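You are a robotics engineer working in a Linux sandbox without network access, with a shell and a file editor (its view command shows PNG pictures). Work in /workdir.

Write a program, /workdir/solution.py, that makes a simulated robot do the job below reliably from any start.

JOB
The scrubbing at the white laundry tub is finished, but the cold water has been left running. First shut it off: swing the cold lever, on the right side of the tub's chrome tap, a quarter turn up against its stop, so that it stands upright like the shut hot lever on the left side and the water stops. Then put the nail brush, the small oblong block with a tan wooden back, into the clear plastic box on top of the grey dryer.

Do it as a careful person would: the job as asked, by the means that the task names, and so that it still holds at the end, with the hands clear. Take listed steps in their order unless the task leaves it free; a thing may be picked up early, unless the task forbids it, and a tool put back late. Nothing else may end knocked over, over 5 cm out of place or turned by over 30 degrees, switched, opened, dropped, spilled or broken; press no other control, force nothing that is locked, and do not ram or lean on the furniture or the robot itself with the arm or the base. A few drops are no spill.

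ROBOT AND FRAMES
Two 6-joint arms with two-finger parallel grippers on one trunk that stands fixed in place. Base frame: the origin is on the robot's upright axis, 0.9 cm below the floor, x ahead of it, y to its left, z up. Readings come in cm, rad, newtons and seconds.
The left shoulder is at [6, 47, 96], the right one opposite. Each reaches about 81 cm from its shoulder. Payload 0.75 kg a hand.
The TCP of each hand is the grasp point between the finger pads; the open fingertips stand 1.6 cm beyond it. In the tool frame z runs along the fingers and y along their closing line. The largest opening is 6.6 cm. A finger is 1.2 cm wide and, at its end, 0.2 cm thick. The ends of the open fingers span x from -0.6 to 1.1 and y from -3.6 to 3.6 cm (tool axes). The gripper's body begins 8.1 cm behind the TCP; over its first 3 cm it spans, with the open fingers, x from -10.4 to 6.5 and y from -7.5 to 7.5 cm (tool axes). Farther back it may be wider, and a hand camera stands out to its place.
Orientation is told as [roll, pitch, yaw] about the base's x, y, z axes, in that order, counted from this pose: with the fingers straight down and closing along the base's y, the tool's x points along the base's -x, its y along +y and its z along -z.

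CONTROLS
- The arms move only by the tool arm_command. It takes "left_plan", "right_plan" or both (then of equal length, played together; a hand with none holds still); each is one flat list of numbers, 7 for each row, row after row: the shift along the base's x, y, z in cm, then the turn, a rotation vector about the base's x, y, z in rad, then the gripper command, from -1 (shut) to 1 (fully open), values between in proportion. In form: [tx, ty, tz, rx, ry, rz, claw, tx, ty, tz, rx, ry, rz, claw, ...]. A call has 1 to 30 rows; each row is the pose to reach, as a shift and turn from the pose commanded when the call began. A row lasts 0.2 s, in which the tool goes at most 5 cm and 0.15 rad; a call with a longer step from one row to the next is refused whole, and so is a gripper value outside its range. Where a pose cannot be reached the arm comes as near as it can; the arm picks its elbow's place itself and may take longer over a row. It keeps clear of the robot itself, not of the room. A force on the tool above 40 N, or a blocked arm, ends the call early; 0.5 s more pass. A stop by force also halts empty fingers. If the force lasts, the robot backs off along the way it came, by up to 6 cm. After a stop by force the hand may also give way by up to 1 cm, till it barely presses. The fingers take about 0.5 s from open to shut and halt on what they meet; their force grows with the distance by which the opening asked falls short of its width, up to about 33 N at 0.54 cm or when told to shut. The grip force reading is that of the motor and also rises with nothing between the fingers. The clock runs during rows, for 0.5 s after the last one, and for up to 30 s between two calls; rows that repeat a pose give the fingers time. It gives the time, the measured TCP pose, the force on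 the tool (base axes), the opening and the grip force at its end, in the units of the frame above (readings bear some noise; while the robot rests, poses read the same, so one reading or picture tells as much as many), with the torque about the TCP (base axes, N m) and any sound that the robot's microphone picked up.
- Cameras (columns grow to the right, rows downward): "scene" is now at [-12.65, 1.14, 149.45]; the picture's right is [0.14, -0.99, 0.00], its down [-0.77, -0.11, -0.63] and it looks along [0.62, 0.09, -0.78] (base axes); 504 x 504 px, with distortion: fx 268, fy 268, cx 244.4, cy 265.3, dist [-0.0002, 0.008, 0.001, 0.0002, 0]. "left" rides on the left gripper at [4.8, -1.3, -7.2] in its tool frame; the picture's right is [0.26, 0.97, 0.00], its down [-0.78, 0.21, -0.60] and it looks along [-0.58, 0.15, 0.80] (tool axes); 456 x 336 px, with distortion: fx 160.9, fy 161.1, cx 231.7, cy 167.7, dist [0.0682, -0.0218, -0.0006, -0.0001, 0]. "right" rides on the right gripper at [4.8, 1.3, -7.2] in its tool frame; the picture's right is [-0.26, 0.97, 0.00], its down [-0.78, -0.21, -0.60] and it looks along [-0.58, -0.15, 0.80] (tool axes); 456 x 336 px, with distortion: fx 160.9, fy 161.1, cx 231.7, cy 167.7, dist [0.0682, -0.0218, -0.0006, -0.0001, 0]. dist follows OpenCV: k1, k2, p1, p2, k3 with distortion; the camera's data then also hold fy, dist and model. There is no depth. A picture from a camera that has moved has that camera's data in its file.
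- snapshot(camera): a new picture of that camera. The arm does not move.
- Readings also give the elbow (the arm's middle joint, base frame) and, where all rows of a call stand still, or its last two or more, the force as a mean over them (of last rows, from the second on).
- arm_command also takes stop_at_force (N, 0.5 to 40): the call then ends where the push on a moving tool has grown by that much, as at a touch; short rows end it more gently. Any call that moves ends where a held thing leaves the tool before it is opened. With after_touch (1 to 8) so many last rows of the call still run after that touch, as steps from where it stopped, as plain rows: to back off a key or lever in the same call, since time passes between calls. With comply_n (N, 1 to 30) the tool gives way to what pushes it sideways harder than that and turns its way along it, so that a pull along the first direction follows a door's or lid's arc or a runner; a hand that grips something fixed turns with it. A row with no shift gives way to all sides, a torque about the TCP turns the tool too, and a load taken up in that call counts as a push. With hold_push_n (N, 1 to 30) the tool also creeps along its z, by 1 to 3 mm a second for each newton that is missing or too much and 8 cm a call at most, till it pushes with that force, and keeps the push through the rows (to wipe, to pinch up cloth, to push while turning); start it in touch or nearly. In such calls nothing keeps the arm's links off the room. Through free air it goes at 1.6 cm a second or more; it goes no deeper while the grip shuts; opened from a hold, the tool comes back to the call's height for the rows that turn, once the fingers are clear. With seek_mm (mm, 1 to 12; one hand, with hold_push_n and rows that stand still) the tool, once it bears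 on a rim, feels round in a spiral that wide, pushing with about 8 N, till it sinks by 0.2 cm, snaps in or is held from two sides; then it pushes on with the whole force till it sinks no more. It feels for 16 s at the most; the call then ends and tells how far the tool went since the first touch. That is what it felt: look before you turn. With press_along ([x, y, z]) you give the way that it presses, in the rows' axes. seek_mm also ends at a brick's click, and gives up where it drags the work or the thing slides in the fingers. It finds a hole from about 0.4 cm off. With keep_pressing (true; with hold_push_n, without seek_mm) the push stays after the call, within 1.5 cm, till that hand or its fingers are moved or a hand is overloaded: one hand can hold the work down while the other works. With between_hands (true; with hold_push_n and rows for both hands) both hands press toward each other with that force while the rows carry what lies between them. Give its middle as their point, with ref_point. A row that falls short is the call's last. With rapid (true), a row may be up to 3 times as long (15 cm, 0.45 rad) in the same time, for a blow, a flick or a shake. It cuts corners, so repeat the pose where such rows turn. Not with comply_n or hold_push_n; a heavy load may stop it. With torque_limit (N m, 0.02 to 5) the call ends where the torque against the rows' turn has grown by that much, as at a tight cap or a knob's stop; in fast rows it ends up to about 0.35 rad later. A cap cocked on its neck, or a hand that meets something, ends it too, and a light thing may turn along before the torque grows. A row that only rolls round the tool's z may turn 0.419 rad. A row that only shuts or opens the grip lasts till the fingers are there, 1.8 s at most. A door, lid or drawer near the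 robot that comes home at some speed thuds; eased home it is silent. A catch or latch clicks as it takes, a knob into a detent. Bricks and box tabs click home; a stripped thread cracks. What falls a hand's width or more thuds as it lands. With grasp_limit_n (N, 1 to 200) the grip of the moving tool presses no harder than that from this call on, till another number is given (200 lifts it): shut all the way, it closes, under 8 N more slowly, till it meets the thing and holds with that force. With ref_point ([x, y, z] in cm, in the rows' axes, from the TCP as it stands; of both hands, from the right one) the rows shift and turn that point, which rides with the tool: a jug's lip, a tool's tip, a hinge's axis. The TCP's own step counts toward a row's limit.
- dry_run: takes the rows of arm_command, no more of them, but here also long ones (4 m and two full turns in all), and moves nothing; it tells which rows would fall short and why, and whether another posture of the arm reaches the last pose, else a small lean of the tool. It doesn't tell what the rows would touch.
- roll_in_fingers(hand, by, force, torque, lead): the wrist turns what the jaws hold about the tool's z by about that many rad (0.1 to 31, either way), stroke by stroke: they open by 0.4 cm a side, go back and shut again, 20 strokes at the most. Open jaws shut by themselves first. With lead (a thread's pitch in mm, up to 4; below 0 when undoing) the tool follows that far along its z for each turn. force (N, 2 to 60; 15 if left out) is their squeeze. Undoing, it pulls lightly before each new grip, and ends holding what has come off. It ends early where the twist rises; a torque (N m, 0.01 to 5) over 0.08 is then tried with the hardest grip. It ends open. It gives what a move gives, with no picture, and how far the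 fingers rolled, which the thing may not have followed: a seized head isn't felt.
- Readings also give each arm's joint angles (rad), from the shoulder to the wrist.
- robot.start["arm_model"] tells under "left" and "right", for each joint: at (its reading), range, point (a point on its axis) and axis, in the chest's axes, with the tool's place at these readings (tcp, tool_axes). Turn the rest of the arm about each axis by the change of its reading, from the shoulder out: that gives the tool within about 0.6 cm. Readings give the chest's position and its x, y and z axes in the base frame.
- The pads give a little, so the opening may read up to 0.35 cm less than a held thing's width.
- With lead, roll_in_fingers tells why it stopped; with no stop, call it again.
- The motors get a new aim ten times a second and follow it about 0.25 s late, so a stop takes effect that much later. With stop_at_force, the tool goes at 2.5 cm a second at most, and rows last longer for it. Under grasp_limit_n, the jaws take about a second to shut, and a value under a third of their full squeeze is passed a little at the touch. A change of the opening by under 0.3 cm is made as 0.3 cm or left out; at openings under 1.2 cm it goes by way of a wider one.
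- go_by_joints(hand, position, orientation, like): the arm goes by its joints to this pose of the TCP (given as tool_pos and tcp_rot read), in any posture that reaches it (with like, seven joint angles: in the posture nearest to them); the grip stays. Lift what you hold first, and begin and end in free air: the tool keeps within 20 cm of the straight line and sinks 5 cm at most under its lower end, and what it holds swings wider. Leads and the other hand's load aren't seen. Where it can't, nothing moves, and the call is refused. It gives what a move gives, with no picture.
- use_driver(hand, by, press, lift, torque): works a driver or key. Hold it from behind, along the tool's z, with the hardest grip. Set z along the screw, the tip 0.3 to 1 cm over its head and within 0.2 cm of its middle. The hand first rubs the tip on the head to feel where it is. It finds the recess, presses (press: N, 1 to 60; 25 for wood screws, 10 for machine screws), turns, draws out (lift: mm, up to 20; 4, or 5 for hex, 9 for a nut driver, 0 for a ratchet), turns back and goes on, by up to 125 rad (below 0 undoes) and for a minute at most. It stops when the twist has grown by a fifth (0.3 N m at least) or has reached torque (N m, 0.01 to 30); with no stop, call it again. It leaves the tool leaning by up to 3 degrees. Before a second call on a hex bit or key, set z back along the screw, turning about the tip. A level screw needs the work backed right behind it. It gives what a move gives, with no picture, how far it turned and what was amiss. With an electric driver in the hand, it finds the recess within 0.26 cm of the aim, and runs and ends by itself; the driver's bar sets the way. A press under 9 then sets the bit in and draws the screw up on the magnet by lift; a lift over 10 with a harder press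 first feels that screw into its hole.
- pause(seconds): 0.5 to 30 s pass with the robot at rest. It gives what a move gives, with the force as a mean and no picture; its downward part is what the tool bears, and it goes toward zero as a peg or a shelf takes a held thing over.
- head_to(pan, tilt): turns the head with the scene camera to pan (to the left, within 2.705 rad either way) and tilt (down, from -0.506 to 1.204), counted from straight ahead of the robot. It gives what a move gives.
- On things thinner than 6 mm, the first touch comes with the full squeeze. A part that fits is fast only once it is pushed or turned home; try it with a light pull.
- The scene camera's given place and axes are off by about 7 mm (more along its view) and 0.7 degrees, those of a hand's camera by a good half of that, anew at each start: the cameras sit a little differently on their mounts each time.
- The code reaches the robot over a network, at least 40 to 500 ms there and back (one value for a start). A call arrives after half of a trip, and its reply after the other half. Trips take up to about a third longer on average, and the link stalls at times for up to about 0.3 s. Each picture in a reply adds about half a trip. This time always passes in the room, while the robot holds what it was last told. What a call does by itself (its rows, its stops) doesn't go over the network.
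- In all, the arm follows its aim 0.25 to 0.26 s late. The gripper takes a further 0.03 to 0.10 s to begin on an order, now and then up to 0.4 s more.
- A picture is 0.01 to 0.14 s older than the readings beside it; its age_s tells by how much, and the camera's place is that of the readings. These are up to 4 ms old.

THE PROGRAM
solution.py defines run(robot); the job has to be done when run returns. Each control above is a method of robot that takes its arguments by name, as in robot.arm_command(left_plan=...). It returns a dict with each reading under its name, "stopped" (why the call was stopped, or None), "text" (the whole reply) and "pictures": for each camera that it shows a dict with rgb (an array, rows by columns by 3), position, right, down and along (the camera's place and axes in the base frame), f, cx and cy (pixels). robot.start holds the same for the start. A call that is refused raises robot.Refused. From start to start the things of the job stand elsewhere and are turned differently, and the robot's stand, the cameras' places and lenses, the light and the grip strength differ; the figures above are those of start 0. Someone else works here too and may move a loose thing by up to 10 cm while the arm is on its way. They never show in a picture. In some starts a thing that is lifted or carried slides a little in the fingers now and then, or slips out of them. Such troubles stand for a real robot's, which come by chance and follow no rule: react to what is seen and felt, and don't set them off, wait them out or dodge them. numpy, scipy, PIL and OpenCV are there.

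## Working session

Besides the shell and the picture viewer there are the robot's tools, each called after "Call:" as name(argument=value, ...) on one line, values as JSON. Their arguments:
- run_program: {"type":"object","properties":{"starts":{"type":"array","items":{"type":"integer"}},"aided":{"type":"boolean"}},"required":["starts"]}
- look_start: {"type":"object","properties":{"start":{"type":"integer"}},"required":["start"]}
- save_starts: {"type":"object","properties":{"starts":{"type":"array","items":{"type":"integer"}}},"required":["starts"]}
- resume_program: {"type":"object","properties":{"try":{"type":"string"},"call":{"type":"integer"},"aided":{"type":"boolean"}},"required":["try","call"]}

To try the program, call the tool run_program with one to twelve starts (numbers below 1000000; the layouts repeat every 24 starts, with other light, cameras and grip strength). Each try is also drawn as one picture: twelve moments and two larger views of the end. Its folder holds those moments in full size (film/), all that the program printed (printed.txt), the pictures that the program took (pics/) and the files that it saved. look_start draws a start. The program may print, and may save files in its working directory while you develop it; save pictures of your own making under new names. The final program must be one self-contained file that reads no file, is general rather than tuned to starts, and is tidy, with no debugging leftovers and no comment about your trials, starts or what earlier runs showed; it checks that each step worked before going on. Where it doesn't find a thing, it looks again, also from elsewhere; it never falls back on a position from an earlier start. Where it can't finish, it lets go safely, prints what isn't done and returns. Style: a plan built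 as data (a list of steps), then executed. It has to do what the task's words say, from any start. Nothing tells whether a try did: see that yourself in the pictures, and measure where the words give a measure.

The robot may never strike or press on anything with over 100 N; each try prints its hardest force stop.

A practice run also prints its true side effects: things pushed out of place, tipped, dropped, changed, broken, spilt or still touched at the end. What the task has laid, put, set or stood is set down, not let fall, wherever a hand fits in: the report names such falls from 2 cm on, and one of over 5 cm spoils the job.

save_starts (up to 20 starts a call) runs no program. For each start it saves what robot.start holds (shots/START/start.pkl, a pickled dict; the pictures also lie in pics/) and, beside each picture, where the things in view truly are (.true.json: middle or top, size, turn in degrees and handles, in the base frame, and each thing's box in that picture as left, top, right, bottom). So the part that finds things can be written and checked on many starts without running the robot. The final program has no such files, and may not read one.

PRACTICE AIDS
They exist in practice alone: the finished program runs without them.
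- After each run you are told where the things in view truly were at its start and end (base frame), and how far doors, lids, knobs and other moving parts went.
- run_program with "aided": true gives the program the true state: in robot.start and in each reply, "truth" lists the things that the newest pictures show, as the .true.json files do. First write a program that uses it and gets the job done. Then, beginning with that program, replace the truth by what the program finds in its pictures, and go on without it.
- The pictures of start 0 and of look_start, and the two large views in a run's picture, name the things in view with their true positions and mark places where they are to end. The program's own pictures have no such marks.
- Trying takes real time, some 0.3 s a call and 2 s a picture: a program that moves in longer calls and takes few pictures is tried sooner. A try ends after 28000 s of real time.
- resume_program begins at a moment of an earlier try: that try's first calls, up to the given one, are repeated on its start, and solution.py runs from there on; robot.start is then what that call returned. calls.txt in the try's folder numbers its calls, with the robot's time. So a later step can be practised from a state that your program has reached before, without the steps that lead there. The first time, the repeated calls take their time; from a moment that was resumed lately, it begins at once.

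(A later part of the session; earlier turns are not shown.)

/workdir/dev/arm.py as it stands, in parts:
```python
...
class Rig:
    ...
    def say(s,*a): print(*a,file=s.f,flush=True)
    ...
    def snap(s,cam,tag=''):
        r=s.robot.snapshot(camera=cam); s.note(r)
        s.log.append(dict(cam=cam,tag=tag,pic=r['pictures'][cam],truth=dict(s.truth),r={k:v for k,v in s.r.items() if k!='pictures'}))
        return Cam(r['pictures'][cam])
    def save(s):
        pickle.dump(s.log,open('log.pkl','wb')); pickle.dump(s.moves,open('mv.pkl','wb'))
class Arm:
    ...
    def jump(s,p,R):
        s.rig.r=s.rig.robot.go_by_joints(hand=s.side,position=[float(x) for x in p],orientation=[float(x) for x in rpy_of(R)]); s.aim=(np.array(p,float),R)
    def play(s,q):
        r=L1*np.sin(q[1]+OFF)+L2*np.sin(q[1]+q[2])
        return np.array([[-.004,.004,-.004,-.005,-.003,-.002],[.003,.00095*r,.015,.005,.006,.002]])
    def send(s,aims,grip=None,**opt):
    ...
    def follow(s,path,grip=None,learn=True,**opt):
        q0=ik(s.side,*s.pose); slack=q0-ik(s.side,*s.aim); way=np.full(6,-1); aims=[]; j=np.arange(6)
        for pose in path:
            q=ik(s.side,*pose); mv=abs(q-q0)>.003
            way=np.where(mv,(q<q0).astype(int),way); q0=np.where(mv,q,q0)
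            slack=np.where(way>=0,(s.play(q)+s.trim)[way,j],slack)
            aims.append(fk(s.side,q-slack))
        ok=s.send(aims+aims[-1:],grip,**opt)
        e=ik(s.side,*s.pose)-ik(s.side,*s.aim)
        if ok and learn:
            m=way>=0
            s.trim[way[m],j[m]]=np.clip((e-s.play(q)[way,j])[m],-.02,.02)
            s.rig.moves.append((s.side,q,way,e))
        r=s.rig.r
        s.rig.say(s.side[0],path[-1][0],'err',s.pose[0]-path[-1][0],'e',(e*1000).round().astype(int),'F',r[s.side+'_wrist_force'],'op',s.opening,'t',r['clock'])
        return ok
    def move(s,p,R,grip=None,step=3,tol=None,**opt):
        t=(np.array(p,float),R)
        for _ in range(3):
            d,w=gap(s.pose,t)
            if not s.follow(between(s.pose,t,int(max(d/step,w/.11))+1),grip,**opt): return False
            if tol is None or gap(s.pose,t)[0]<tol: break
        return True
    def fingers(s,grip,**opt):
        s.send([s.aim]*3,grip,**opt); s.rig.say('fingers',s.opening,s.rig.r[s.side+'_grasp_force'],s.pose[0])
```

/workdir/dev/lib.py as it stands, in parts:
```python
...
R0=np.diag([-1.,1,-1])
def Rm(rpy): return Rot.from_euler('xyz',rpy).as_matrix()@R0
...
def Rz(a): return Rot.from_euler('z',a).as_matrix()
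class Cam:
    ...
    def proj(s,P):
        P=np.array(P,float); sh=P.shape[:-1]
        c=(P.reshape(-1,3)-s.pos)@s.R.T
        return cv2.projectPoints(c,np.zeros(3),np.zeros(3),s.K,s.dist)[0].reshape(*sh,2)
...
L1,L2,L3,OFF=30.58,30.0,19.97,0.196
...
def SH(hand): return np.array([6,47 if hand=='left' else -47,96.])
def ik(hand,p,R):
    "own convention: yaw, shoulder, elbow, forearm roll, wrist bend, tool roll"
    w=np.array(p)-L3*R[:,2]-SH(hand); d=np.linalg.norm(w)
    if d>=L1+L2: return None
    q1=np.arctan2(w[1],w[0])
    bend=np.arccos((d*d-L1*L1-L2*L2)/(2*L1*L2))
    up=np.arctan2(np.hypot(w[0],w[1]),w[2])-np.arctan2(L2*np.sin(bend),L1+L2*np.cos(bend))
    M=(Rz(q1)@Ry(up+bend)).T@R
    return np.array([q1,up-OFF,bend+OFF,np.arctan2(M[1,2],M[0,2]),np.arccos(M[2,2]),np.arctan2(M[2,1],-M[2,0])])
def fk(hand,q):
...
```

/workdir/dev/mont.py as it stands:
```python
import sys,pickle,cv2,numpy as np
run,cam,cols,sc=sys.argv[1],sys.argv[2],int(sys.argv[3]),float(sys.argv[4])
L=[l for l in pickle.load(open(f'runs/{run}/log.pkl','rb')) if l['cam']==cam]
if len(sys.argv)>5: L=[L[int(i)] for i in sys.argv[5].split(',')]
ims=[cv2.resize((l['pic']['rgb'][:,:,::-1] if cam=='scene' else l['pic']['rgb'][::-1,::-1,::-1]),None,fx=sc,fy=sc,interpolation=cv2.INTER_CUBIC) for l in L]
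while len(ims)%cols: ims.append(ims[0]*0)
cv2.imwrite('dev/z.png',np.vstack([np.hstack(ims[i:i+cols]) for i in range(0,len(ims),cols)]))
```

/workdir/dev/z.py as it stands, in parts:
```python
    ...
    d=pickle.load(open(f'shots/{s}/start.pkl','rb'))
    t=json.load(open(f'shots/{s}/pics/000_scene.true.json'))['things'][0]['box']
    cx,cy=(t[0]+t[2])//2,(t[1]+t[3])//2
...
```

View /workdir/dev/z.png

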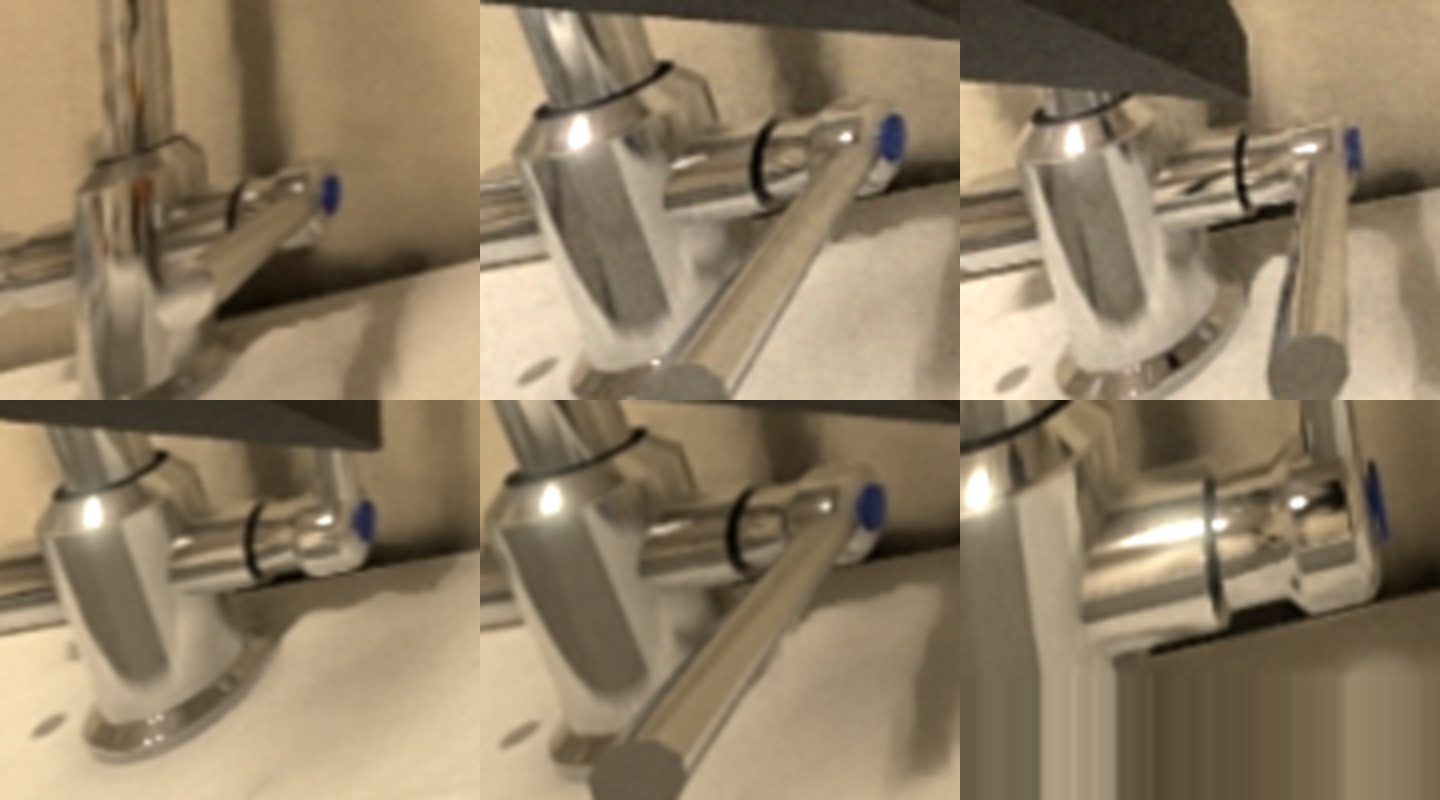

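```bash
cd /workdir; python3 - <<'E'
s=open('dev/lib.py').read()
s=s.replace("return np.array([q1,up-OFF,bend+OFF,np.arctan2(M[1,2],M[0,2]),np.arccos(M[2,2]),np.arctan2(M[2,1],-M[2,0])])","k=1 if M[0,2]>=0 else -1\n    return np.array([q1,up-OFF,bend+OFF,np.arctan2(k*M[1,2],k*M[0,2]),k*np.arccos(M[2,2]),np.arctan2(k*M[2,1],-k*M[2,0])])")
open('dev/lib.py','w').write(s)
s=open('dev/arm.py').read()
s=s.replace("""        s.rig.r=s.rig.robot.go_by_joints(hand=s.side,""","""        q=np.insert(ik(s.side,p,R)*([-1,1,1,-1,1,-1] if s.side=='left' else 1),2,0)
        s.rig.r=s.rig.robot.go_by_joints(hand=s.side,like=[float(x) for x in q],""")
open('dev/arm.py','w').write(s)
E
cat > solution.py <<'E'
import sys; sys.path.insert(0,'/workdir/dev')
from arm import *
def run(robot):
    G=Rig(robot); Lf=Arm(G,'left'); A=Arm(G,'right')
    Lf.jump([22,66,113],Rm([0,0,.6])); A.jump([46,-58,106],Rm([0,-1.5,0]))
    robot.head_to(pan=0.0,tilt=0.72)
    G.snap('scene','room')
    t=G.truth['cold tap']; P=np.array(t['pivot']); yaw=np.arcsin(t['axis'][0]); Y=Rz(yaw)
    R=Y@Rm([0,-1.5,.14]); TIP=np.array([-.11,0,1.6])
    def pose(off): return (P+Y@off-R@TIP,R)
    for off in [(-9,-18,8),(-4,-14,8),(-4,-14,4),(-6,-9,7)]:
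        A.move(*pose(off)); G.snap('right','tap')
    A.fingers(.5/3.3-1)
    A.move(*pose((-10.5,-6,4))); G.snap('right','tap')
    A.move(*pose((-10.5,-2.93,-1.65)),tol=.3); G.snap('right','before')
    A.move(*pose((-5.3,-2.93,-1.65)),step=1,tol=.3); G.snap('right','under')
    def at(a,r=5.3,d=.5): return pose([-r*np.sin(a)-d*np.cos(a),-2.93,r*np.cos(a)-d*np.sin(a)])
    angs=np.radians(np.linspace(90,0,21))
    def tell():
        G.snap('right','swing'); d=Y.T@(A.pose[0]+A.pose[1]@TIP-P)
        G.say('   tip',d,'ang',round(np.degrees(np.arctan2(-d[0],d[2]))-5.4),'true',G.truth['cold tap']['now'],[l for l in G.r['text'].split('\n') if 'sound' in l or 'hear' in l])
    for k in range(5):
        A.follow([at(a) for a in angs[1+4*k:5+4*k]],learn=False); tell()
    for k in range(4):
        ok=A.send([(A.aim[0]+Y@[.4,0,0],A.aim[1])]*2); G.say(G.r['right_wrist_force']); tell()
        if not ok: break
    A.move(*pose((-6,-3.5,6)),learn=False); G.snap('right','after')
    A.move(*pose((-6,-12,10))); G.snap('right','after')
    A.move([46,-58,106],Rm([0,-1.5,0])); G.snap('scene','after')
    G.save()
E
```

```text
(no output)
```

Call:
run_program(starts=[0,2,4], aided=true)

```text
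start 0: the program ran to its end; ended at 40 s after 43 calls; force stops 0; side effects: none; picture: runs/008_start0/film.png
truly, at the start (base frame, cm): cold tap middle [74.3, -23.5, 92.1], turned to 85.0 degrees (shut 0.0, open 85.0); nail brush middle [29.1, 23.0, 87.6], turned -131.0 degrees; food tub middle [51.6, 33.0, 88.9], turned 123.0 degrees
truly, at the end (base frame, cm): cold tap middle [76.3, -23.6, 94.0], turned to 0.1 degrees (shut 0.0, open 85.0); nail brush middle [29.1, 23.0, 87.6], turned -131.0 degrees; food tub middle [51.6, 33.0, 88.9], turned 123.0 degrees; tumble dryer water tank middle [30.1, 67.4, 77.8], slid to 0.0 (shut 0.0, open 20.0); clothes peg middle [41.5, 47.4, 86.4], turned -91.0 degrees; tumble dryer program dial middle [21.5, 49.2, 78.6], turned to 0.0 degrees (shut 0.0, open 315.0)
truly, parts that move: cold tap turns from 0 (shut) to 85 (open) degrees: 85 at the start, -0 to 85 on the way, 0.1 at the end; tumble dryer water tank slides from 0 (shut) to 200 (open) mm: 0 at the start, 0 to 0 on the way, 0 at the end; tumble dryer program dial turns from 0 (shut) to 315 (open) degrees: 0 at the start, 0 to 0 on the way, 0 at the end; tap spout turns from 0 (shut) to 60 (open) degrees: 0 at the start, 0 to 0 on the way, 0 at the end; hot tap turns from 0 (shut) to 85 (open) degrees: 0 at the start, 0 to 0 on the way, 0 at the end

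start 2: the program ran to its end; ended at 61 s after 44 calls; force stops 0; side effects: none; picture: runs/008_start2/film.png
truly, at the start (base frame, cm): cold tap middle [79.7, -44.3, 91.9], turned to 85.0 degrees (shut 0.0, open 85.0); nail brush middle [30.4, 16.2, 87.4], turned 160.0 degrees; food tub middle [45.1, 4.8, 88.7], turned -173.0 degrees; clothes peg middle [44.7, 26.0, 86.1], turned -89.0 degrees; tumble dryer water tank middle [32.7, 45.2, 77.5], slid to 0.0 (shut 0.0, open 20.0); tumble dryer program dial middle [24.7, 26.7, 78.4], turned to 0.0 degrees (shut 0.0, open 315.0)
truly, at the end (base frame, cm): cold tap middle [81.7, -44.3, 93.8], turned to 0.0 degrees (shut 0.0, open 85.0); nail brush middle [30.4, 16.2, 87.4], turned 160.0 degrees; food tub middle [45.1, 4.8, 88.7], turned -173.0 degrees; tap spout middle [73.8, -38.0, 113.7], turned to 0.0 degrees (shut 0.0, open 60.0); tumble dryer water tank middle [32.7, 45.2, 77.5], slid to 0.0 (shut 0.0, open 20.0)
truly, parts that move: cold tap turns from 0 (shut) to 85 (open) degrees: 85 at the start, -0 to 85 on the way, 0 at the end; tumble dryer water tank slides from 0 (shut) to 200 (open) mm: 0 at the start, 0 to 0 on the way, 0 at the end; tumble dryer program dial turns from 0 (shut) to 315 (open) degrees: 0 at the start, 0 to 0 on the way, 0 at the end; tap spout turns from 0 (shut) to 60 (open) degrees: 0 at the start, 0 to 0 on the way, 0 at the end; hot tap turns from 0 (shut) to 85 (open) degrees: 0 at the start, 0 to 0 on the way, 0 at the end

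start 4: the program ran to its end; ended at 62 s after 43 calls; force stops 0; side effects: none; picture: runs/008_start4/film.png
truly, at the start (base frame, cm): cold tap middle [74.0, -21.7, 91.1], turned to 85.0 degrees (shut 0.0, open 85.0); nail brush middle [40.0, 42.2, 86.6], turned 37.0 degrees; food tub middle [68.5, 26.0, 87.9], turned 18.0 degrees
truly, at the end (base frame, cm): cold tap middle [75.4, -21.7, 92.8], turned to 18.3 degrees (shut 0.0, open 85.0); nail brush middle [40.0, 42.2, 86.6], turned 37.0 degrees; food tub middle [68.5, 26.0, 87.9], turned 18.0 degrees; tumble dryer water tank middle [28.5, 68.5, 76.7], slid to 0.0 (shut 0.0, open 20.0); tumble dryer program dial middle [20.2, 50.2, 77.5], turned to 0.0 degrees (shut 0.0, open 315.0)
truly, parts that move: cold tap turns from 0 (shut) to 85 (open) degrees: 85 at the start, 18.3 to 85 on the way, 18.3 at the end; tumble dryer water tank slides from 0 (shut) to 200 (open) mm: 0 at the start, 0 to 0 on the way, 0 at the end; tumble dryer program dial turns from 0 (shut) to 315 (open) degrees: 0 at the start, 0 to 0 on the way, 0 at the end; tap spout turns from 0 (shut) to 60 (open) degrees: 0 at the start, 0 to 0 on the way, -0 at the end; hot tap turns from 0 (shut) to 85 (open) degrees: 0 at the start, 0 to 0 on the way, 0 at the end
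```

```bash
cd /workdir; for s in 0 2 4; do tail -n +7 runs/008_start$s/dbg.txt | sed 's/^r \[[^]]*\]//; s/ t .*//' | head -n -2; echo; done;  python3 dev/mont.py 008_start4 right 4 .8 2,6,7,8,9,10,11,12; cp dev/z.png dev/z2.png; python3 dev/mont.py 008_start0 right 4 .8 6,7,12,17; python3 -c "
import cv2,numpy as np
cv2.imwrite('dev/z.png',np.vstack([cv2.imread('dev/z2.png'),cv2.imread('dev/z.png')]))"
```

```text
 err [-0.02  0.13 -0.15] e [ 1  6 14  7  6 -4] F [-11.5, -8.8, 7.3] op 0.63
 err [-0.01 -0.08 -0.07] e [ 1  6 16  2 -3  7] F [-17.4, -6.5, 6.1] op 0.63
 err [-0.14  0.05 -1.46] e [ 3 73 17  9 -1  1] F [-2.9, 0.0, -7.6] op 0.67
   tip [-5.33 -2.88 -0.33] ang 88 true 84.4 []
 err [-0.24  0.04 -1.74] e [ 1 71 26 -2  7  5] F [-8.9, -2.9, -15.4] op 0.55
   tip [-4.82 -2.88  0.91] ang 74 true 73.0 []
STOP stopped in row 3 (right hand): the held thing left the tool; the commanded pose is now the measured one
 err [-0.78  0.23 -2.36] e [0 0 0 0 0 0] F [5.4, 1.7, -0.6] op 0.44
   tip [-4.31 -2.7   1.57] ang 65 true 62.5 []
 err [-0.19  0.48  0.53] e [  8   0  18  -8 -12  18] F [-26.6, -8.8, -0.1] op 0.41
   tip [-2.31 -2.44  5.44] ang 18 true 12.9 []
 err [-0.32  1.19  1.43] e [ 17  -8  10 -10  -6  13] F [-28.7, -5.9, 1.5] op 0.41
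   tip [-0.85 -1.71  6.77] ang 2 true 8.4 []
[-29.7, -5.8, 2.4]
   tip [-0.46 -1.57  6.86] ang -2 true 7.1 []
[-28.7, -5.6, 2.3]
   tip [-0.15 -1.51  6.92] ang -4 true 4.8 []
[-29.3, -6.6, 3.2]
   tip [ 0.24 -1.46  6.94] ang -7 true 1.7 []
[-32.4, -5.7, 3.6]
   tip [ 0.6  -1.35  6.97] ang -10 true -0.0 []
 err [ 0.13 -0.08  1.84] e [ -1  32 -11  -2  -1  -3] F [20.3, 8.8, -5.3] op 0.41

 err [-0.08 -0.18  0.23] e [-7  5 -4 -9 12  8] F [3.8, -1.1, 5.1] op 0.4
 err [-0.05  0.33 -0.05] e [ -1   5  19  12  -2 -13] F [-17.8, -0.3, 5.3] op 0.4
 err [ 0.09  0.14 -0.02] e [ 3  7 13  0  2 -6] F [-18.1, 0.9, 4.7] op 0.4
 err [-0.11 -0.05 -1.01] e [  1  63  22 -11   7   9] F [-6.0, -0.4, -13.6] op 0.38
   tip [-5.31 -2.97  0.12] ang 83 true 74.1 []
 err [-0.04 -0.1  -1.05] e [ 0 66 20 -5  4  2] F [-10.1, 0.8, -12.6] op 0.38
   tip [-4.62 -3.04  1.62] ang 65 true 62.7 []
 err [-0.09 -0.03 -0.8 ] e [  0  13  25   6  -4 -15] F [-29.7, -0.1, 2.3] op 0.38
   tip [-3.61 -2.96  3.18] ang 43 true 45.2 []
 err [-0.04  0.18 -0.43] e [ 3  9 22  0  0 -9] F [-28.5, 0.4, 2.4] op 0.38
   tip [-2.15 -2.75  4.44] ang 20 true 27.6 []
 err [-0.11  0.34 -0.17] e [ 6  4 26 -9 -8 -3] F [-29.0, 0.7, 2.2] op 0.34
   tip [-0.61 -2.57  5.12] ang 1 true 13.5 []
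[-28.0, 1.0, 2.9]
   tip [-0.15 -2.53  5.23] ang -4 true 9.5 []
[-29.8, 0.7, 4.9]
   tip [ 0.22 -2.46  5.31] ang -8 true 5.7 []
[-30.7, 0.2, 4.9]
   tip [ 0.67 -2.42  5.39] ang -12 true 1.4 []
[-38.1, -0.6, 5.9]
   tip [ 1.04 -2.27  5.38] ang -16 true -0.0 []
 err [-0.15 -0.18  0.03] e [ -1  48   4 -16   4  17] F [20.9, -0.2, -5.7] op 0.4

 err [-0.04  0.06 -0.16] e [-1 13  9  2  2 -2] F [-10.3, -7.5, 6.5] op 0.52
 err [-0.13 -0.24  0.13] e [ 0  2 22 -6 -1  9] F [-14.0, -5.2, 5.2] op 0.52
 err [ 0.19 -0.06 -0.75] e [-3 75 11  6  5  6] F [-1.4, -1.3, -14.9] op 0.55
   tip [-5.   -2.99  0.4 ] ang 80 true 73.5 []
 err [ 0.05  0.03 -0.63] e [ 1 69 16 12  6  5] F [-8.1, -3.0, -13.6] op 0.55
   tip [-4.53 -2.9   2.06] ang 60 true 60.8 []
 err [-0.15  0.25 -0.49] e [ 4 64 24  7  2  9] F [-7.1, -1.8, -13.6] op 0.52
   tip [-3.67 -2.67  3.49] ang 41 true 45.6 []
 err [-0.17  1.02 -0.47] e [14 15  9  7  5 -8] F [-23.5, -6.5, 3.1] op 0.48
   tip [-2.29 -1.88  4.41] ang 22 true 35.1 []
 err [-0.35  1.56 -0.11] e [ 18  10  11 -14   9   5] F [-24.3, -4.8, 3.6] op 0.44
   tip [-0.86 -1.32  5.18] ang 4 true 26.4 []
[-25.1, -4.5, 3.8]
   tip [-0.52 -1.24  5.27] ang 0 true 24.4 []
[-25.5, -4.0, 4.2]
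   tip [-0.17 -1.15  5.33] ang -4 true 22.2 []
[-25.0, -4.1, 4.6]
   tip [ 0.15 -1.08  5.36] ang -7 true 20.7 []
[-24.9, -4.5, 4.4]
   tip [ 0.54 -1.01  5.39] ang -11 true 18.4 []
 err [ 0.03 -0.19  0.13] e [-4 53 -2 -4  7  2] F [17.5, 7.0, -6.3] op 0.52
```

View /workdir/dev/z.png

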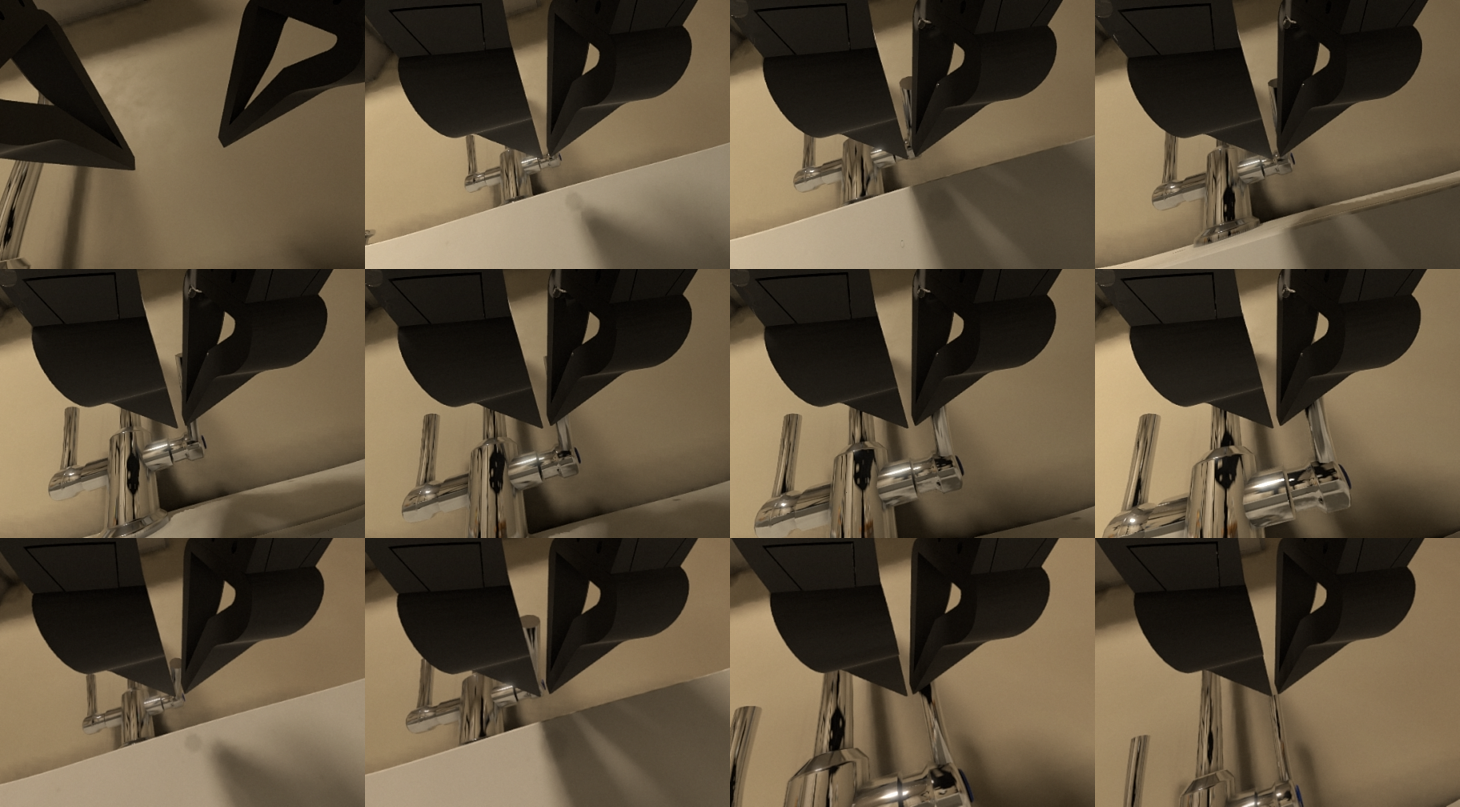

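```bash
cd /workdir; cat > dev/t.py <<'E'
import sys; sys.path.insert(0,'dev')
from lib import *
ims=[]
for run in ('008_start0','008_start2'):
    l=[l for l in pickle.load(open(f'runs/{run}/log.pkl','rb')) if l['tag']=='room'][0]
    c=Cam(l['pic']); t=l['truth']['cold tap']; P=np.array(t['pivot']); Y=Rz(t['axis'][0])
    k=9;X,Yy=np.meshgrid(10-np.arange(75*k)/k,105-np.arange(140*k)/k,indexing='ij')
    uv=c.proj(np.stack([X,Yy,np.where(Yy<34,-4.1,-6.05)],-1)@Y.T+P).astype(np.float32)
    im=cv2.convertScaleAbs(cv2.remap(c.rgb[:,:,::-1],uv[...,0],uv[...,1],cv2.INTER_CUBIC),alpha=1.3)
    for x in range(-60,11,10):
        for y in range(-30,101,10):
            cv2.circle(im,((105-y)*k,(10-x)*k),1,(0,0,255),-1)
            if x==-60 or y==-30: cv2.putText(im,str(y if x==-60 else x),((105-y)*k,(10-x)*k),0,.4,(0,255,255))
    ims.append(im)
cv2.imwrite('dev/z.png',np.vstack(ims))
E
python3 dev/t.py
```

```text
(no output)
```

View /workdir/dev/z.png

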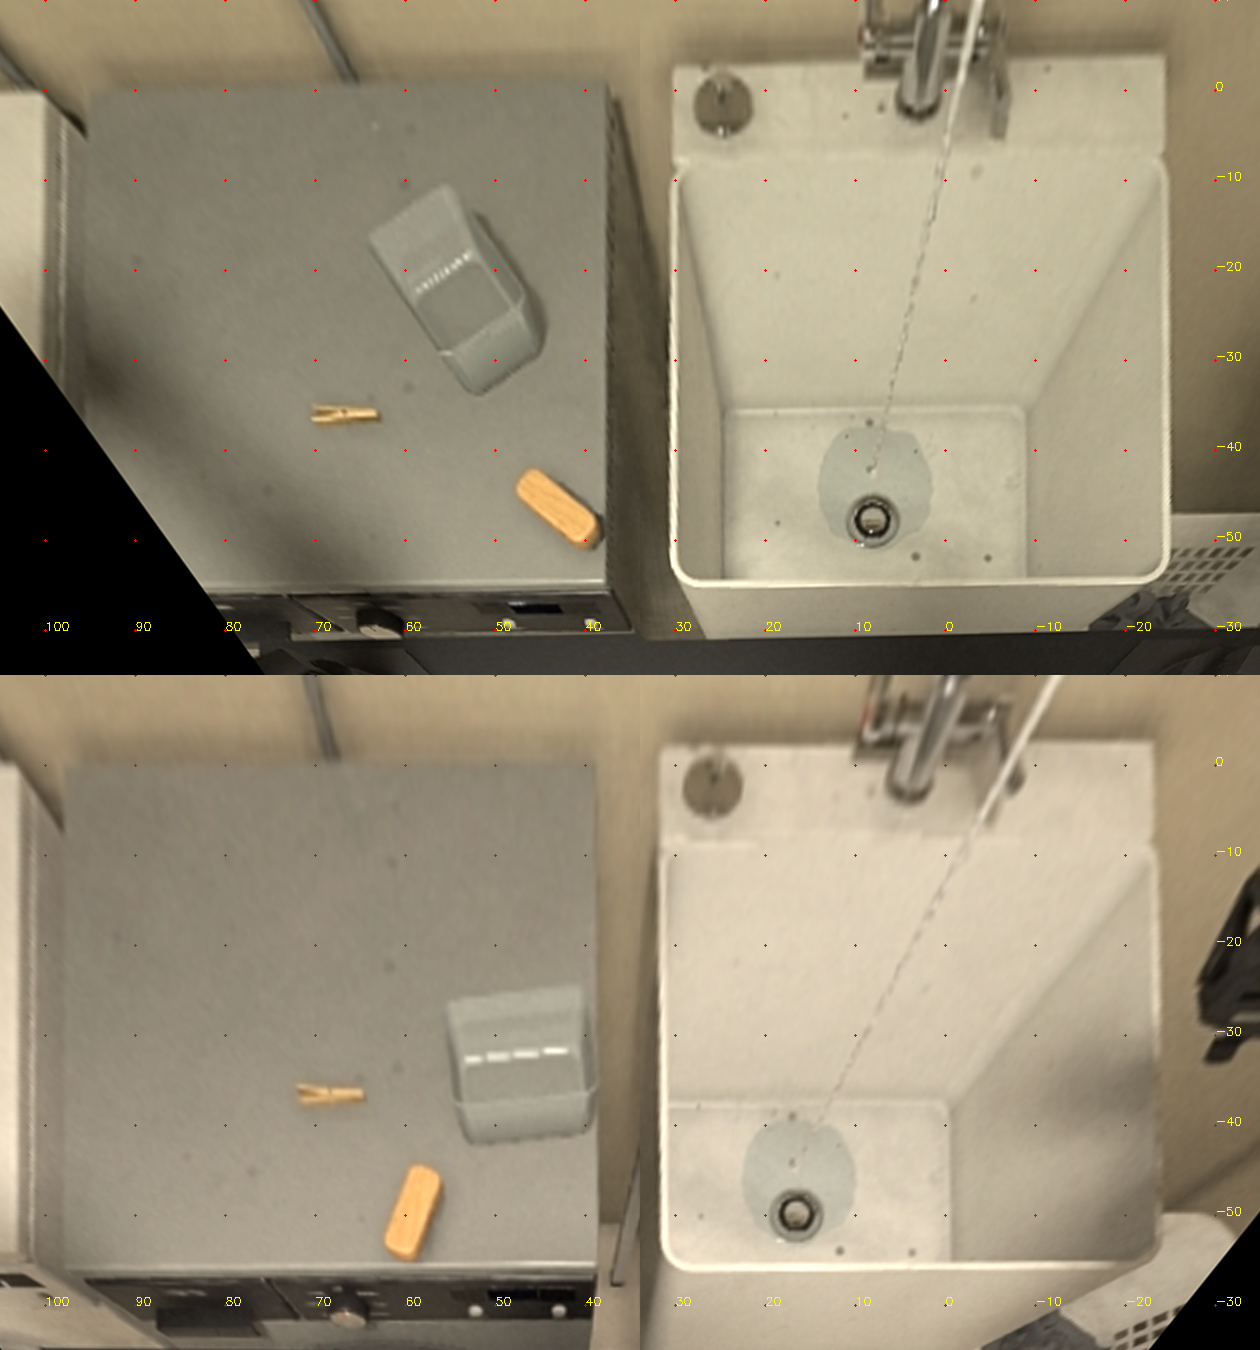

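```bash
cd /workdir; python3 - <<'E'
s=open('dev/lib.py').read()
s=s.replace("def ik(hand,p,R):","def ik(hand,p,R,roll=0):").replace("k=1 if M[0,2]>=0 else -1","k=1 if M[0,2]*np.cos(roll)+M[1,2]*np.sin(roll)>=0 else -1")
open('dev/lib.py','w').write(s)
s=open('dev/arm.py').read()
s=s.replace("ik(s.side,*s.pose)","s.ik(s.pose)").replace("ik(s.side,*s.aim)","s.ik(s.aim)").replace("ik(s.side,*pose)","s.ik(pose)")
s=s.replace("    def play(s,q):","    def ik(s,pose): return ik(s.side,*pose,s.rig.r[s.side+'_joint angles'][4]*(-1 if s.side=='left' else 1))\n    def play(s,q):")
open('dev/arm.py','w').write(s)
E
cat > dev/plan.py <<'E'
from arm import *
def climb(score,start,spread,rounds=12,n=300,seed=0):
    rng=np.random.default_rng(seed); best=mean=np.array(start,float); spread=np.array(spread,float)
    for _ in range(rounds):
        X=np.vstack([best,mean+spread*rng.standard_normal((n,len(best)))]); v=score(X); o=np.argsort(-v)
        E=X[o[:n//10]]; best=X[o[0]]; spread=.35*spread+.65*np.sqrt(((E-mean)**2).mean(0)); mean=E.mean(0)
    return best,v[o[0]]
t=np.linspace(-1,1,13)
RIM=np.array([(7.3*a,5.3*s,6) for a in t for s in(-1,1)]+[(7.3*s,5.3*a,6) for a in t for s in(-1,1)])
COR=np.array([(4.5*a,1.7*b,1.7*c) for a in(-1,1) for b in(-1,1) for c in(-1,1)])
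def grip_pose(tilt,shift):
    "tool pose in the brush frame"
    tilt=np.atleast_1d(tilt)
    R=Rot.from_euler('y',-tilt[:,None]).as_matrix()@R0
    pad=np.stack([shift+0*tilt,0*tilt,0*tilt+.7],-1)
    return pad-R@[.3,0,.7],R
def place_score(X,box,yaw,gp,gR,full=False):
    B=Rot.from_euler('xyz',X[:,3:6]).as_matrix(); cor=np.einsum('nij,kj->nki',B,COR)
    c=np.c_[X[:,:2],.3+abs(X[:,2])-cor[...,2].min(1)]; cor=cor+c[:,None]
    p=c+np.einsum('nij,nj->ni',B,gp); R=B@gR
    wall=np.minimum(6.6-abs(cor[...,0]),4.6-abs(cor[...,1])).min(1)
    x,y,z=np.einsum('nji,nkj->ink',R,RIM-p[:,None]); back=1.6-z
    finger=np.max([(abs(y)-2.4-.45*back)*.9,(x-.86-.27*back)*.96,(-x-.11-.36*back)*.94,-back],0)
    cam=np.sqrt((x-np.clip(x,0,5.3))**2+(y+1.4)**2+np.maximum(z+8.2,0)**2)-1.7
    body=np.max([z+8.1,abs(y)-6.5,abs(x)-3],0)
    hand=np.min([finger,cam,body],0).min(1)
    Y=Rz(yaw); pw=p@Y.T+box; Rw=Y@R
    reach=np.linalg.norm(pw-L3*Rw[:,:,2]-SH('left'),axis=1); drop=c[:,2]-2.0
    v=-np.exp(1-wall/.7)-np.exp(.3-hand/.5)-.3*np.maximum(reach-56.5,0)**2-.5*drop**2-.1*drop-.5*(X[:,3]**2+X[:,4]**2)
    if full: return pw[0],Rw[0],dict(wall=wall[0],hand=hand[0],reach=reach[0],drop=drop[0])
    return v
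def plan(box,yaw,grip=None):
    res=[]
    h=np.arctan2(*(box-SH('left'))[1::-1])
    for y in(yaw,yaw+np.pi):
        if np.cos(y-h)<-.1: continue
        if grip is None:
            x,v=climb(lambda X:place_score(X,box,y,*grip_pose(X[:,6],X[:,7]))-.5*(X[:,6]-.15)**2-.08*X[:,7]**2-10*np.maximum(X[:,6]-.75,0),[0,0,0,0,0,0,.3,0],[1,.6,.3,.2,.15,.2,.25,1],20)
            g=grip_pose(x[6],x[7])
        else:
            g=grip; x,v=climb(lambda X:place_score(X,box,y,np.repeat(g[0],len(X),0),g[1]),[0]*6,[1,.6,.3,.2,.15,.2],20)
        res.append((v,x,*place_score(x[None],box,y,*g,True)))
    return max(res,key=lambda r:r[0])
if __name__=='__main__':
    import json
    for s in range(24):
        t=[t for t in json.load(open(f'shots/{s}/pics/000_scene.true.json'))['things'] if t['name']=='food tub'][0]
        v,x,p,R,info=plan(np.array([*t['centre'][:2],t['foot_top_z'][0]]),np.radians(t['yaw']+90))
        print(s,'%.2f'%v,x,np.array(list(info.values())),ik('left',p,R)[3:])
E
time python3 dev/plan.py
```

```text
0 -0.36 [-0.    0.    0.07  0.    0.    0.    0.   -0.02] [ 2.09  0.94 49.71  0.08] [-0.    1.23 -0.87]
1 -4.37 [-0.31  0.87  0.09  0.02 -0.43  0.16  0.55  0.41] [ 1.28  0.05 57.97  1.84] [-0.65  0.49  0.8 ]
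2 -0.41 [-0.    0.11 -0.03  0.02  0.   -0.    0.15 -0.22] [ 2.09  0.82 56.56  0.07] [-0.08  1.31  0.67]
3 -0.36 [-0.   -0.06  0.04 -0.01  0.    0.    0.   -0.02] [ 2.1   0.93 56.22  0.07] [-0.    1.38 -1.44]
4 -2.27 [-0.44  1.02  0.16  0.12 -0.09  0.05  0.56 -1.13] [ 1.45  0.21 57.77  0.75] [-0.59  1.04  1.3 ]
5 -0.40 [-0.   -0.03  0.04 -0.    0.    0.    0.11 -0.21] [ 2.1   0.84 56.51  0.05] [-0.03  1.33  0.25]
6 -1.22 [-0.15 -0.11 -0.14 -0.05 -0.02  0.05  0.57 -1.3 ] [ 1.84  0.33 56.82  0.3 ] [ 0.16  0.81 -0.38]
7 -4.18 [-0.77  0.01  0.02 -0.   -0.41 -0.56  0.44  1.67] [ 0.6   0.26 57.48  1.69] [ 0.64  0.74 -0.9 ]
8 -0.47 [-0.03 -0.66  0.   -0.11 -0.    0.    0.15 -0.24] [ 2.06  0.82 56.74  0.18] [ 0.13  1.31 -1.43]
9 -0.36 [-0.    0.03  0.06  0.    0.    0.    0.   -0.03] [ 2.09  0.94 55.68  0.08] [0.   1.39 0.66]
10 -5.22 [-0.86 -0.    0.02  0.15 -0.49  0.54  0.35  1.57] [ 0.56  0.25 57.53  2.15] [-0.52  0.63  0.88]
11 -0.36 [-0.    0.    0.07  0.    0.    0.    0.   -0.02] [ 2.09  0.94 51.07  0.08] [0.   1.26 0.55]
12 -0.81 [-0.    0.13  0.2  -0.03  0.01  0.08  0.5  -0.76] [ 1.97  0.52 56.46  0.27] [-0.14  0.89  0.23]
13 -0.36 [-0.    0.    0.07  0.    0.    0.    0.   -0.02] [ 2.09  0.94 48.73  0.08] [0.   1.18 0.32]
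14 -0.36 [-0.    0.02  0.06  0.    0.    0.    0.   -0.03] [ 2.09  0.94 55.04  0.08] [ 0.    1.35 -0.17]
15 -0.36 [-0.   -0.01  0.07 -0.    0.    0.    0.   -0.02] [ 2.09  0.94 54.18  0.08] [-0.    1.34  0.08]
16 -0.48 [-0.   -0.32  0.01 -0.06 -0.    0.02  0.22 -0.41] [ 2.05  0.75 56.56  0.12] [ 0.12  1.23 -0.81]
17 -0.37 [ 0.   -0.25 -0.01 -0.04  0.   -0.    0.01 -0.08] [ 2.1   0.93 56.56  0.08] [-0.01  1.39 -1.29]
18 -0.36 [-0.    0.02  0.05  0.    0.    0.    0.   -0.02] [ 2.1   0.93 53.87  0.06] [0.   1.34 0.72]
19 -0.61 [-0.   -0.26  0.03 -0.1  -0.    0.12  0.35 -0.55] [ 1.9   0.69 56.62  0.2 ] [ 0.26  1.11 -1.06]
20 -0.36 [-0.    0.    0.07  0.    0.    0.    0.   -0.02] [ 2.09  0.94 50.69  0.08] [-0.    1.22 -0.92]
21 -0.36 [-0.   -0.01  0.07 -0.    0.    0.    0.   -0.02] [ 2.1   0.94 55.87  0.08] [-0.    1.41 -0.85]
22 -0.36 [-0.    0.    0.07  0.    0.    0.    0.   -0.02] [ 2.09  0.94 50.58  0.08] [0.   1.22 0.93]
23 -2.95 [-0.26 -0.   -0.12  0.   -0.26  0.    0.6  -0.4 ] [ 1.56  0.04 57.67  1.21] [ 0.26  0.54 -0.34]
real	0m1.482s
user	0m1.430s
sys	0m0.220s
```

```bash
cd /workdir; python3 - <<'E'
s=open('dev/plan.py').read()
s=s.replace("cam=np.sqrt((x-np.clip(x,0,5.3))**2+(y+1.4)**2+np.maximum(z+8.2,0)**2)-1.7","cam=np.sqrt((x-5.3)**2+(y+1.4)**2+np.maximum(z+7.9,0)**2)-1.4")
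s=s.replace(".3*np.maximum(reach-56.5,0)**2",".25*np.maximum(reach-57,0)**3")
open('dev/plan.py','w').write(s)
E
python3 dev/plan.py | sed -n '2p;5p;8p;11p;24p'
cat > solution.py <<'E'
import sys; sys.path.insert(0,'/workdir/dev')
from plan import *
def run(robot):
    G=Rig(robot)
    try: job(robot,G)
    finally: G.save()
def job(robot,G):
    Lf=Arm(G,'left'); A=Arm(G,'right')
    Lf.jump([22,66,113],Rm([0,0,.6])); A.jump([46,-58,106],Rm([0,-1.4,.3]))
    robot.head_to(pan=0.0,tilt=0.72)
    G.snap('scene','room'); G.snap('right','fingers')
    t=G.truth['cold tap']; P=np.array(t['pivot']); yaw=np.arcsin(t['axis'][0]); Y=Rz(yaw)
    R=Y@Rm([0,-1.33,.5]); TIP=np.array([-.11,0,1.6])
    def pose(off,R=R): return (P+Y@off-R@TIP,R)
    A.grip=-1
    for off in [(-10,-16,5),(-5,-13,5),(-3,-9,3),(-6,-6,6),(-8,-6,3)]:
        A.move(*pose(off)); G.snap('right','tap')
    A.move(*pose((-11,-7,0)));
    A.move(*pose((-10,-3,-1.9))); G.snap('right','before')
    A.move(*pose((-5.3,-1.7,-1.9)),step=1,tol=.3); G.snap('right','under')
    def at(a,lift):
        f=1-a/1.6; r=5.4-.4*f; d=.5-.8*f
        return pose([-r*np.sin(a)-d*np.cos(a),-1.7,r*np.cos(a)-d*np.sin(a)+lift*np.sin(a)],Y@Rm([0,-1.33-.15*f,.5]))
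    def tell():
        G.snap('right','swing'); d=Y.T@(A.pose[0]+A.pose[1]@TIP-P)
        G.say('   tip',d,'ang',round(np.degrees(np.arctan2(-d[0],d[2]))),'true',G.truth['cold tap']['now'],[l for l in G.r['text'].split('\n') if 'sound' in l or 'hear' in l])
    angs=np.radians(np.linspace(90,0,21))
    for k in range(4):
        A.follow([at(a,.8) for a in angs[1+5*k:6+5*k]],learn=False); tell()
    for k in range(4):
        ok=A.send([(A.aim[0]+Y@[.4,-.2,0],A.aim[1])]*2); G.say(G.r['right_wrist_force']); tell()
        if not ok: break
    A.move(*pose((-6,-5,6)),learn=False); G.snap('right','after')
    A.move(*pose((-5,-13,8))); G.snap('right','after')
    A.move([46,-58,106],Rm([0,-1.4,.3])); G.snap('scene','after')
    robot.head_to(pan=0.35,tilt=0.75); G.snap('scene','dryer')
    def box():
        t=G.truth['food tub']; return np.array([*t['centre'][:2],t['foot_top_z'][0]]),np.radians(t['yaw']+90)
    v,x,p,Rp,info=plan(*box()); G.say(x,info)
    gp,gR=grip_pose(x[6],x[7])
    def grasp():
        t=G.truth['nail brush']; c=np.array(t['centre']); y=np.radians(t['yaw']); h=np.arctan2(*(c-SH('left'))[1::-1])
        if np.cos(y-h)<0: y+=np.pi
        return c+Rz(y)@gp[0],Rz(y)@gR[0]
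    up=np.array([0,0,1.])
    for h in (18,10,5):
        g,Rg=grasp(); Lf.move(g+h*up,Rg); G.snap('left','brush')
    g,Rg=grasp(); Lf.move(g,Rg,step=1,tol=.3); G.snap('left','atbrush')
    Lf.fingers(-1); G.snap('left','held')
    Lf.move(g+9*up,Rg); G.snap('left','held'); G.snap('scene','lifted')
    for h in (10,7):
        v,x,p,Rp,info=plan(*box(),(gp,gR)); Lf.move(p+h*up,Rp,step=2); G.snap('left','overbox')
    G.snap('scene','overbox')
    v,x,p,Rp,info=plan(*box(),(gp,gR)); G.say(x,info)
    Lf.move(p+2.5*up,Rp,step=1); G.snap('left','inbox')
    Lf.move(p,Rp,step=.6); G.snap('left','inbox'); G.say(G.truth['nail brush'],G.truth['food tub'])
    Lf.fingers((Lf.opening+1.1)/3.3-1); G.snap('left','released'); G.say(G.truth['nail brush'])
    Lf.move(p+9*up,Rp,step=1.5); G.snap('left','done')
    Lf.move([25,55,112],Rm([0,0,.3])); G.snap('scene','done')
E
```

```text
1 -3.86 [-0.44  0.72  0.01 -0.01 -0.44  0.23  0.55  1.05] [ 1.11  0.13 57.99  1.78] [-0.57  0.45  0.68]
4 -1.85 [-0.2   0.68  0.16 -0.01 -0.14  0.2   0.58 -0.05] [ 1.35  0.25 57.84  0.78] [-0.66  1.03  1.15]
7 -3.83 [-0.68 -0.01 -0.01  0.04 -0.42 -0.46  0.47  1.23] [ 0.86  0.27 57.97  1.77] [ 0.79  0.85 -1.07]
10 -4.85 [-0.76 -0.    0.03  0.07 -0.46  0.6   0.38  1.36] [ 0.42  0.28 57.92  1.96] [-0.54  0.68  0.82]
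23 -2.59 [-0.22 -0.08 -0.03 -0.01 -0.26 -0.01  0.57 -0.52] [ 1.57  0.06 57.88  1.16] [ 0.22  0.57 -0.3 ]
```

Call:
run_program(starts=[1,2,4,10], aided=true)

```text
start 1: the program ran to its end; ended at 79 s after 74 calls; force stops 0; side effects: suede brush on the floor; picture: runs/009_start1/film.png
truly, at the start (base frame, cm): cold tap middle [75.2, -32.0, 90.5], turned to 85.0 degrees (shut 0.0, open 85.0); nail brush middle [50.5, 22.6, 85.9], turned 113.0 degrees; food tub middle [74.8, 20.2, 87.2], turned -136.0 degrees
truly, at the end (base frame, cm): cold tap middle [75.3, -32.0, 90.9], turned to 71.7 degrees (shut 0.0, open 85.0); food tub middle [74.8, 20.2, 87.2], turned -136.0 degrees; tumble dryer program dial middle [28.3, 44.5, 76.9], turned to 0.0 degrees (shut 0.0, open 315.0); tumble dryer water tank middle [38.2, 62.0, 76.1], slid to 0.0 (shut 0.0, open 20.0); tap spout middle [70.1, -25.2, 112.3], turned to 0.0 degrees (shut 0.0, open 60.0)
truly, parts that move: cold tap turns from 0 (shut) to 85 (open) degrees: 85 at the start, 71.7 to 85 on the way, 71.7 at the end; tumble dryer water tank slides from 0 (shut) to 200 (open) mm: 0 at the start, 0 to 0 on the way, 0 at the end; tumble dryer program dial turns from 0 (shut) to 315 (open) degrees: 0 at the start, 0 to 0 on the way, 0 at the end; tap spout turns from 0 (shut) to 60 (open) degrees: 0 at the start, 0 to 0 on the way, 0 at the end; hot tap turns from 0 (shut) to 85 (open) degrees: 0 at the start, 0 to 0 on the way, 0 at the end

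start 2: the program ran to its end; ended at 106 s after 74 calls; force stops 2, the hardest at 40 N; side effects: none; picture: runs/009_start2/film.png
truly, at the start (base frame, cm): cold tap middle [79.7, -44.3, 91.9], turned to 85.0 degrees (shut 0.0, open 85.0); nail brush middle [30.4, 16.2, 87.4], turned 160.0 degrees; food tub middle [45.1, 4.8, 88.7], turned -173.0 degrees; clothes peg middle [44.7, 26.0, 86.1], turned -89.0 degrees; tumble dryer water tank middle [32.7, 45.2, 77.5], slid to 0.0 (shut 0.0, open 20.0); tumble dryer program dial middle [24.7, 26.7, 78.4], turned to 0.0 degrees (shut 0.0, open 315.0)
truly, at the end (base frame, cm): cold tap middle [81.7, -44.3, 93.8], turned to -0.0 degrees (shut 0.0, open 85.0); nail brush middle [30.5, 16.1, 87.4], turned 160.0 degrees; food tub middle [45.1, 4.8, 88.7], turned -173.0 degrees; tap spout middle [73.8, -38.0, 113.7], turned to 0.0 degrees (shut 0.0, open 60.0); tumble dryer water tank middle [32.7, 45.2, 77.5], slid to 0.0 (shut 0.0, open 20.0); clothes peg middle [44.7, 26.0, 86.1], turned -89.0 degrees; tumble dryer program dial middle [24.7, 26.7, 78.4], turned to 0.0 degrees (shut 0.0, open 315.0)
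truly, parts that move: cold tap turns from 0 (shut) to 85 (open) degrees: 85 at the start, -0 to 85 on the way, -0 at the end; tumble dryer water tank slides from 0 (shut) to 200 (open) mm: 0 at the start, 0 to 0 on the way, 0 at the end; tumble dryer program dial turns from 0 (shut) to 315 (open) degrees: 0 at the start, 0 to 0 on the way, 0 at the end; tap spout turns from 0 (shut) to 60 (open) degrees: 0 at the start, 0 to 0 on the way, 0 at the end; hot tap turns from 0 (shut) to 85 (open) degrees: 0 at the start, 0 to 0 on the way, 0 at the end; washing machine program dial turns from 0 (shut) to 315 (open) degrees: 0 at the start, 0 to 0 on the way, 0 at the end; tumble dryer power button slides from 0 (shut) to 2 (open) mm: -0 at the start, -0 to -0 on the way, -0 at the end; tumble dryer start button slides from 0 (shut) to 2 (open) mm: -0 at the start, -0 to -0 on the way, -0 at the end

start 4: the program ran to its end; ended at 111 s after 75 calls; force stops 2, the hardest at 45 N; side effects: none; picture: runs/009_start4/film.png
truly, at the start (base frame, cm): cold tap middle [74.0, -21.7, 91.1], turned to 85.0 degrees (shut 0.0, open 85.0); nail brush middle [40.0, 42.2, 86.6], turned 37.0 degrees; food tub middle [68.5, 26.0, 87.9], turned 18.0 degrees
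truly, at the end (base frame, cm): cold tap middle [76.1, -21.7, 92.9], turned to -0.0 degrees (shut 0.0, open 85.0); nail brush middle [45.2, 37.5, 86.6], turned 42.0 degrees; food tub middle [68.5, 26.0, 87.9], turned 18.0 degrees; tumble dryer program dial middle [20.2, 50.2, 77.5], turned to 0.0 degrees (shut 0.0, open 315.0); tumble dryer water tank middle [28.5, 68.5, 76.7], slid to 0.0 (shut 0.0, open 20.0); clothes peg middle [56.3, 44.7, 85.3], turned -90.0 degrees
truly, parts that move: cold tap turns from 0 (shut) to 85 (open) degrees: 85 at the start, 0 to 85 on the way, -0 at the end; tumble dryer water tank slides from 0 (shut) to 200 (open) mm: 0 at the start, 0 to 0 on the way, 0 at the end; tumble dryer program dial turns from 0 (shut) to 315 (open) degrees: 0 at the start, 0 to 0 on the way, 0 at the end; tap spout turns from 0 (shut) to 60 (open) degrees: 0 at the start, 0 to 0 on the way, -0 at the end; hot tap turns from 0 (shut) to 85 (open) degrees: 0 at the start, 0 to 0 on the way, 0 at the end

start 10: the program ran to its end; ended at 104 s after 75 calls; force stops 1, the hardest at 47 N; side effects: none; picture: runs/009_start10/film.png
truly, at the start (base frame, cm): cold tap middle [76.2, -33.7, 90.3], turned to 85.0 degrees (shut 0.0, open 85.0); nail brush middle [38.8, 22.3, 85.8], turned 52.0 degrees; food tub middle [70.1, 16.3, 87.1], turned -175.0 degrees
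truly, at the end (base frame, cm): cold tap middle [78.3, -33.7, 92.2], turned to -0.0 degrees (shut 0.0, open 85.0); nail brush middle [71.2, 16.2, 86.2], turned -52.0 degrees; food tub middle [70.1, 16.3, 87.1], turned -175.0 degrees; tumble dryer water tank middle [32.4, 57.4, 76.0], slid to 0.0 (shut 0.0, open 20.0); tumble dryer program dial middle [23.8, 39.3, 76.8], turned to 0.0 degrees (shut 0.0, open 315.0); tap spout middle [70.6, -27.2, 112.1], turned to -0.0 degrees (shut 0.0, open 60.0)
truly, parts that move: cold tap turns from 0 (shut) to 85 (open) degrees: 85 at the start, -0 to 85 on the way, -0 at the end; tumble dryer water tank slides from 0 (shut) to 200 (open) mm: 0 at the start, 0 to 0 on the way, 0 at the end; tumble dryer program dial turns from 0 (shut) to 315 (open) degrees: 0 at the start, 0 to 0 on the way, 0 at the end; tap spout turns from 0 (shut) to 60 (open) degrees: 0 at the start, 0 to 0 on the way, -0 at the end; hot tap turns from 0 (shut) to 85 (open) degrees: 0 at the start, 0 to 0 on the way, 0 at the end
```

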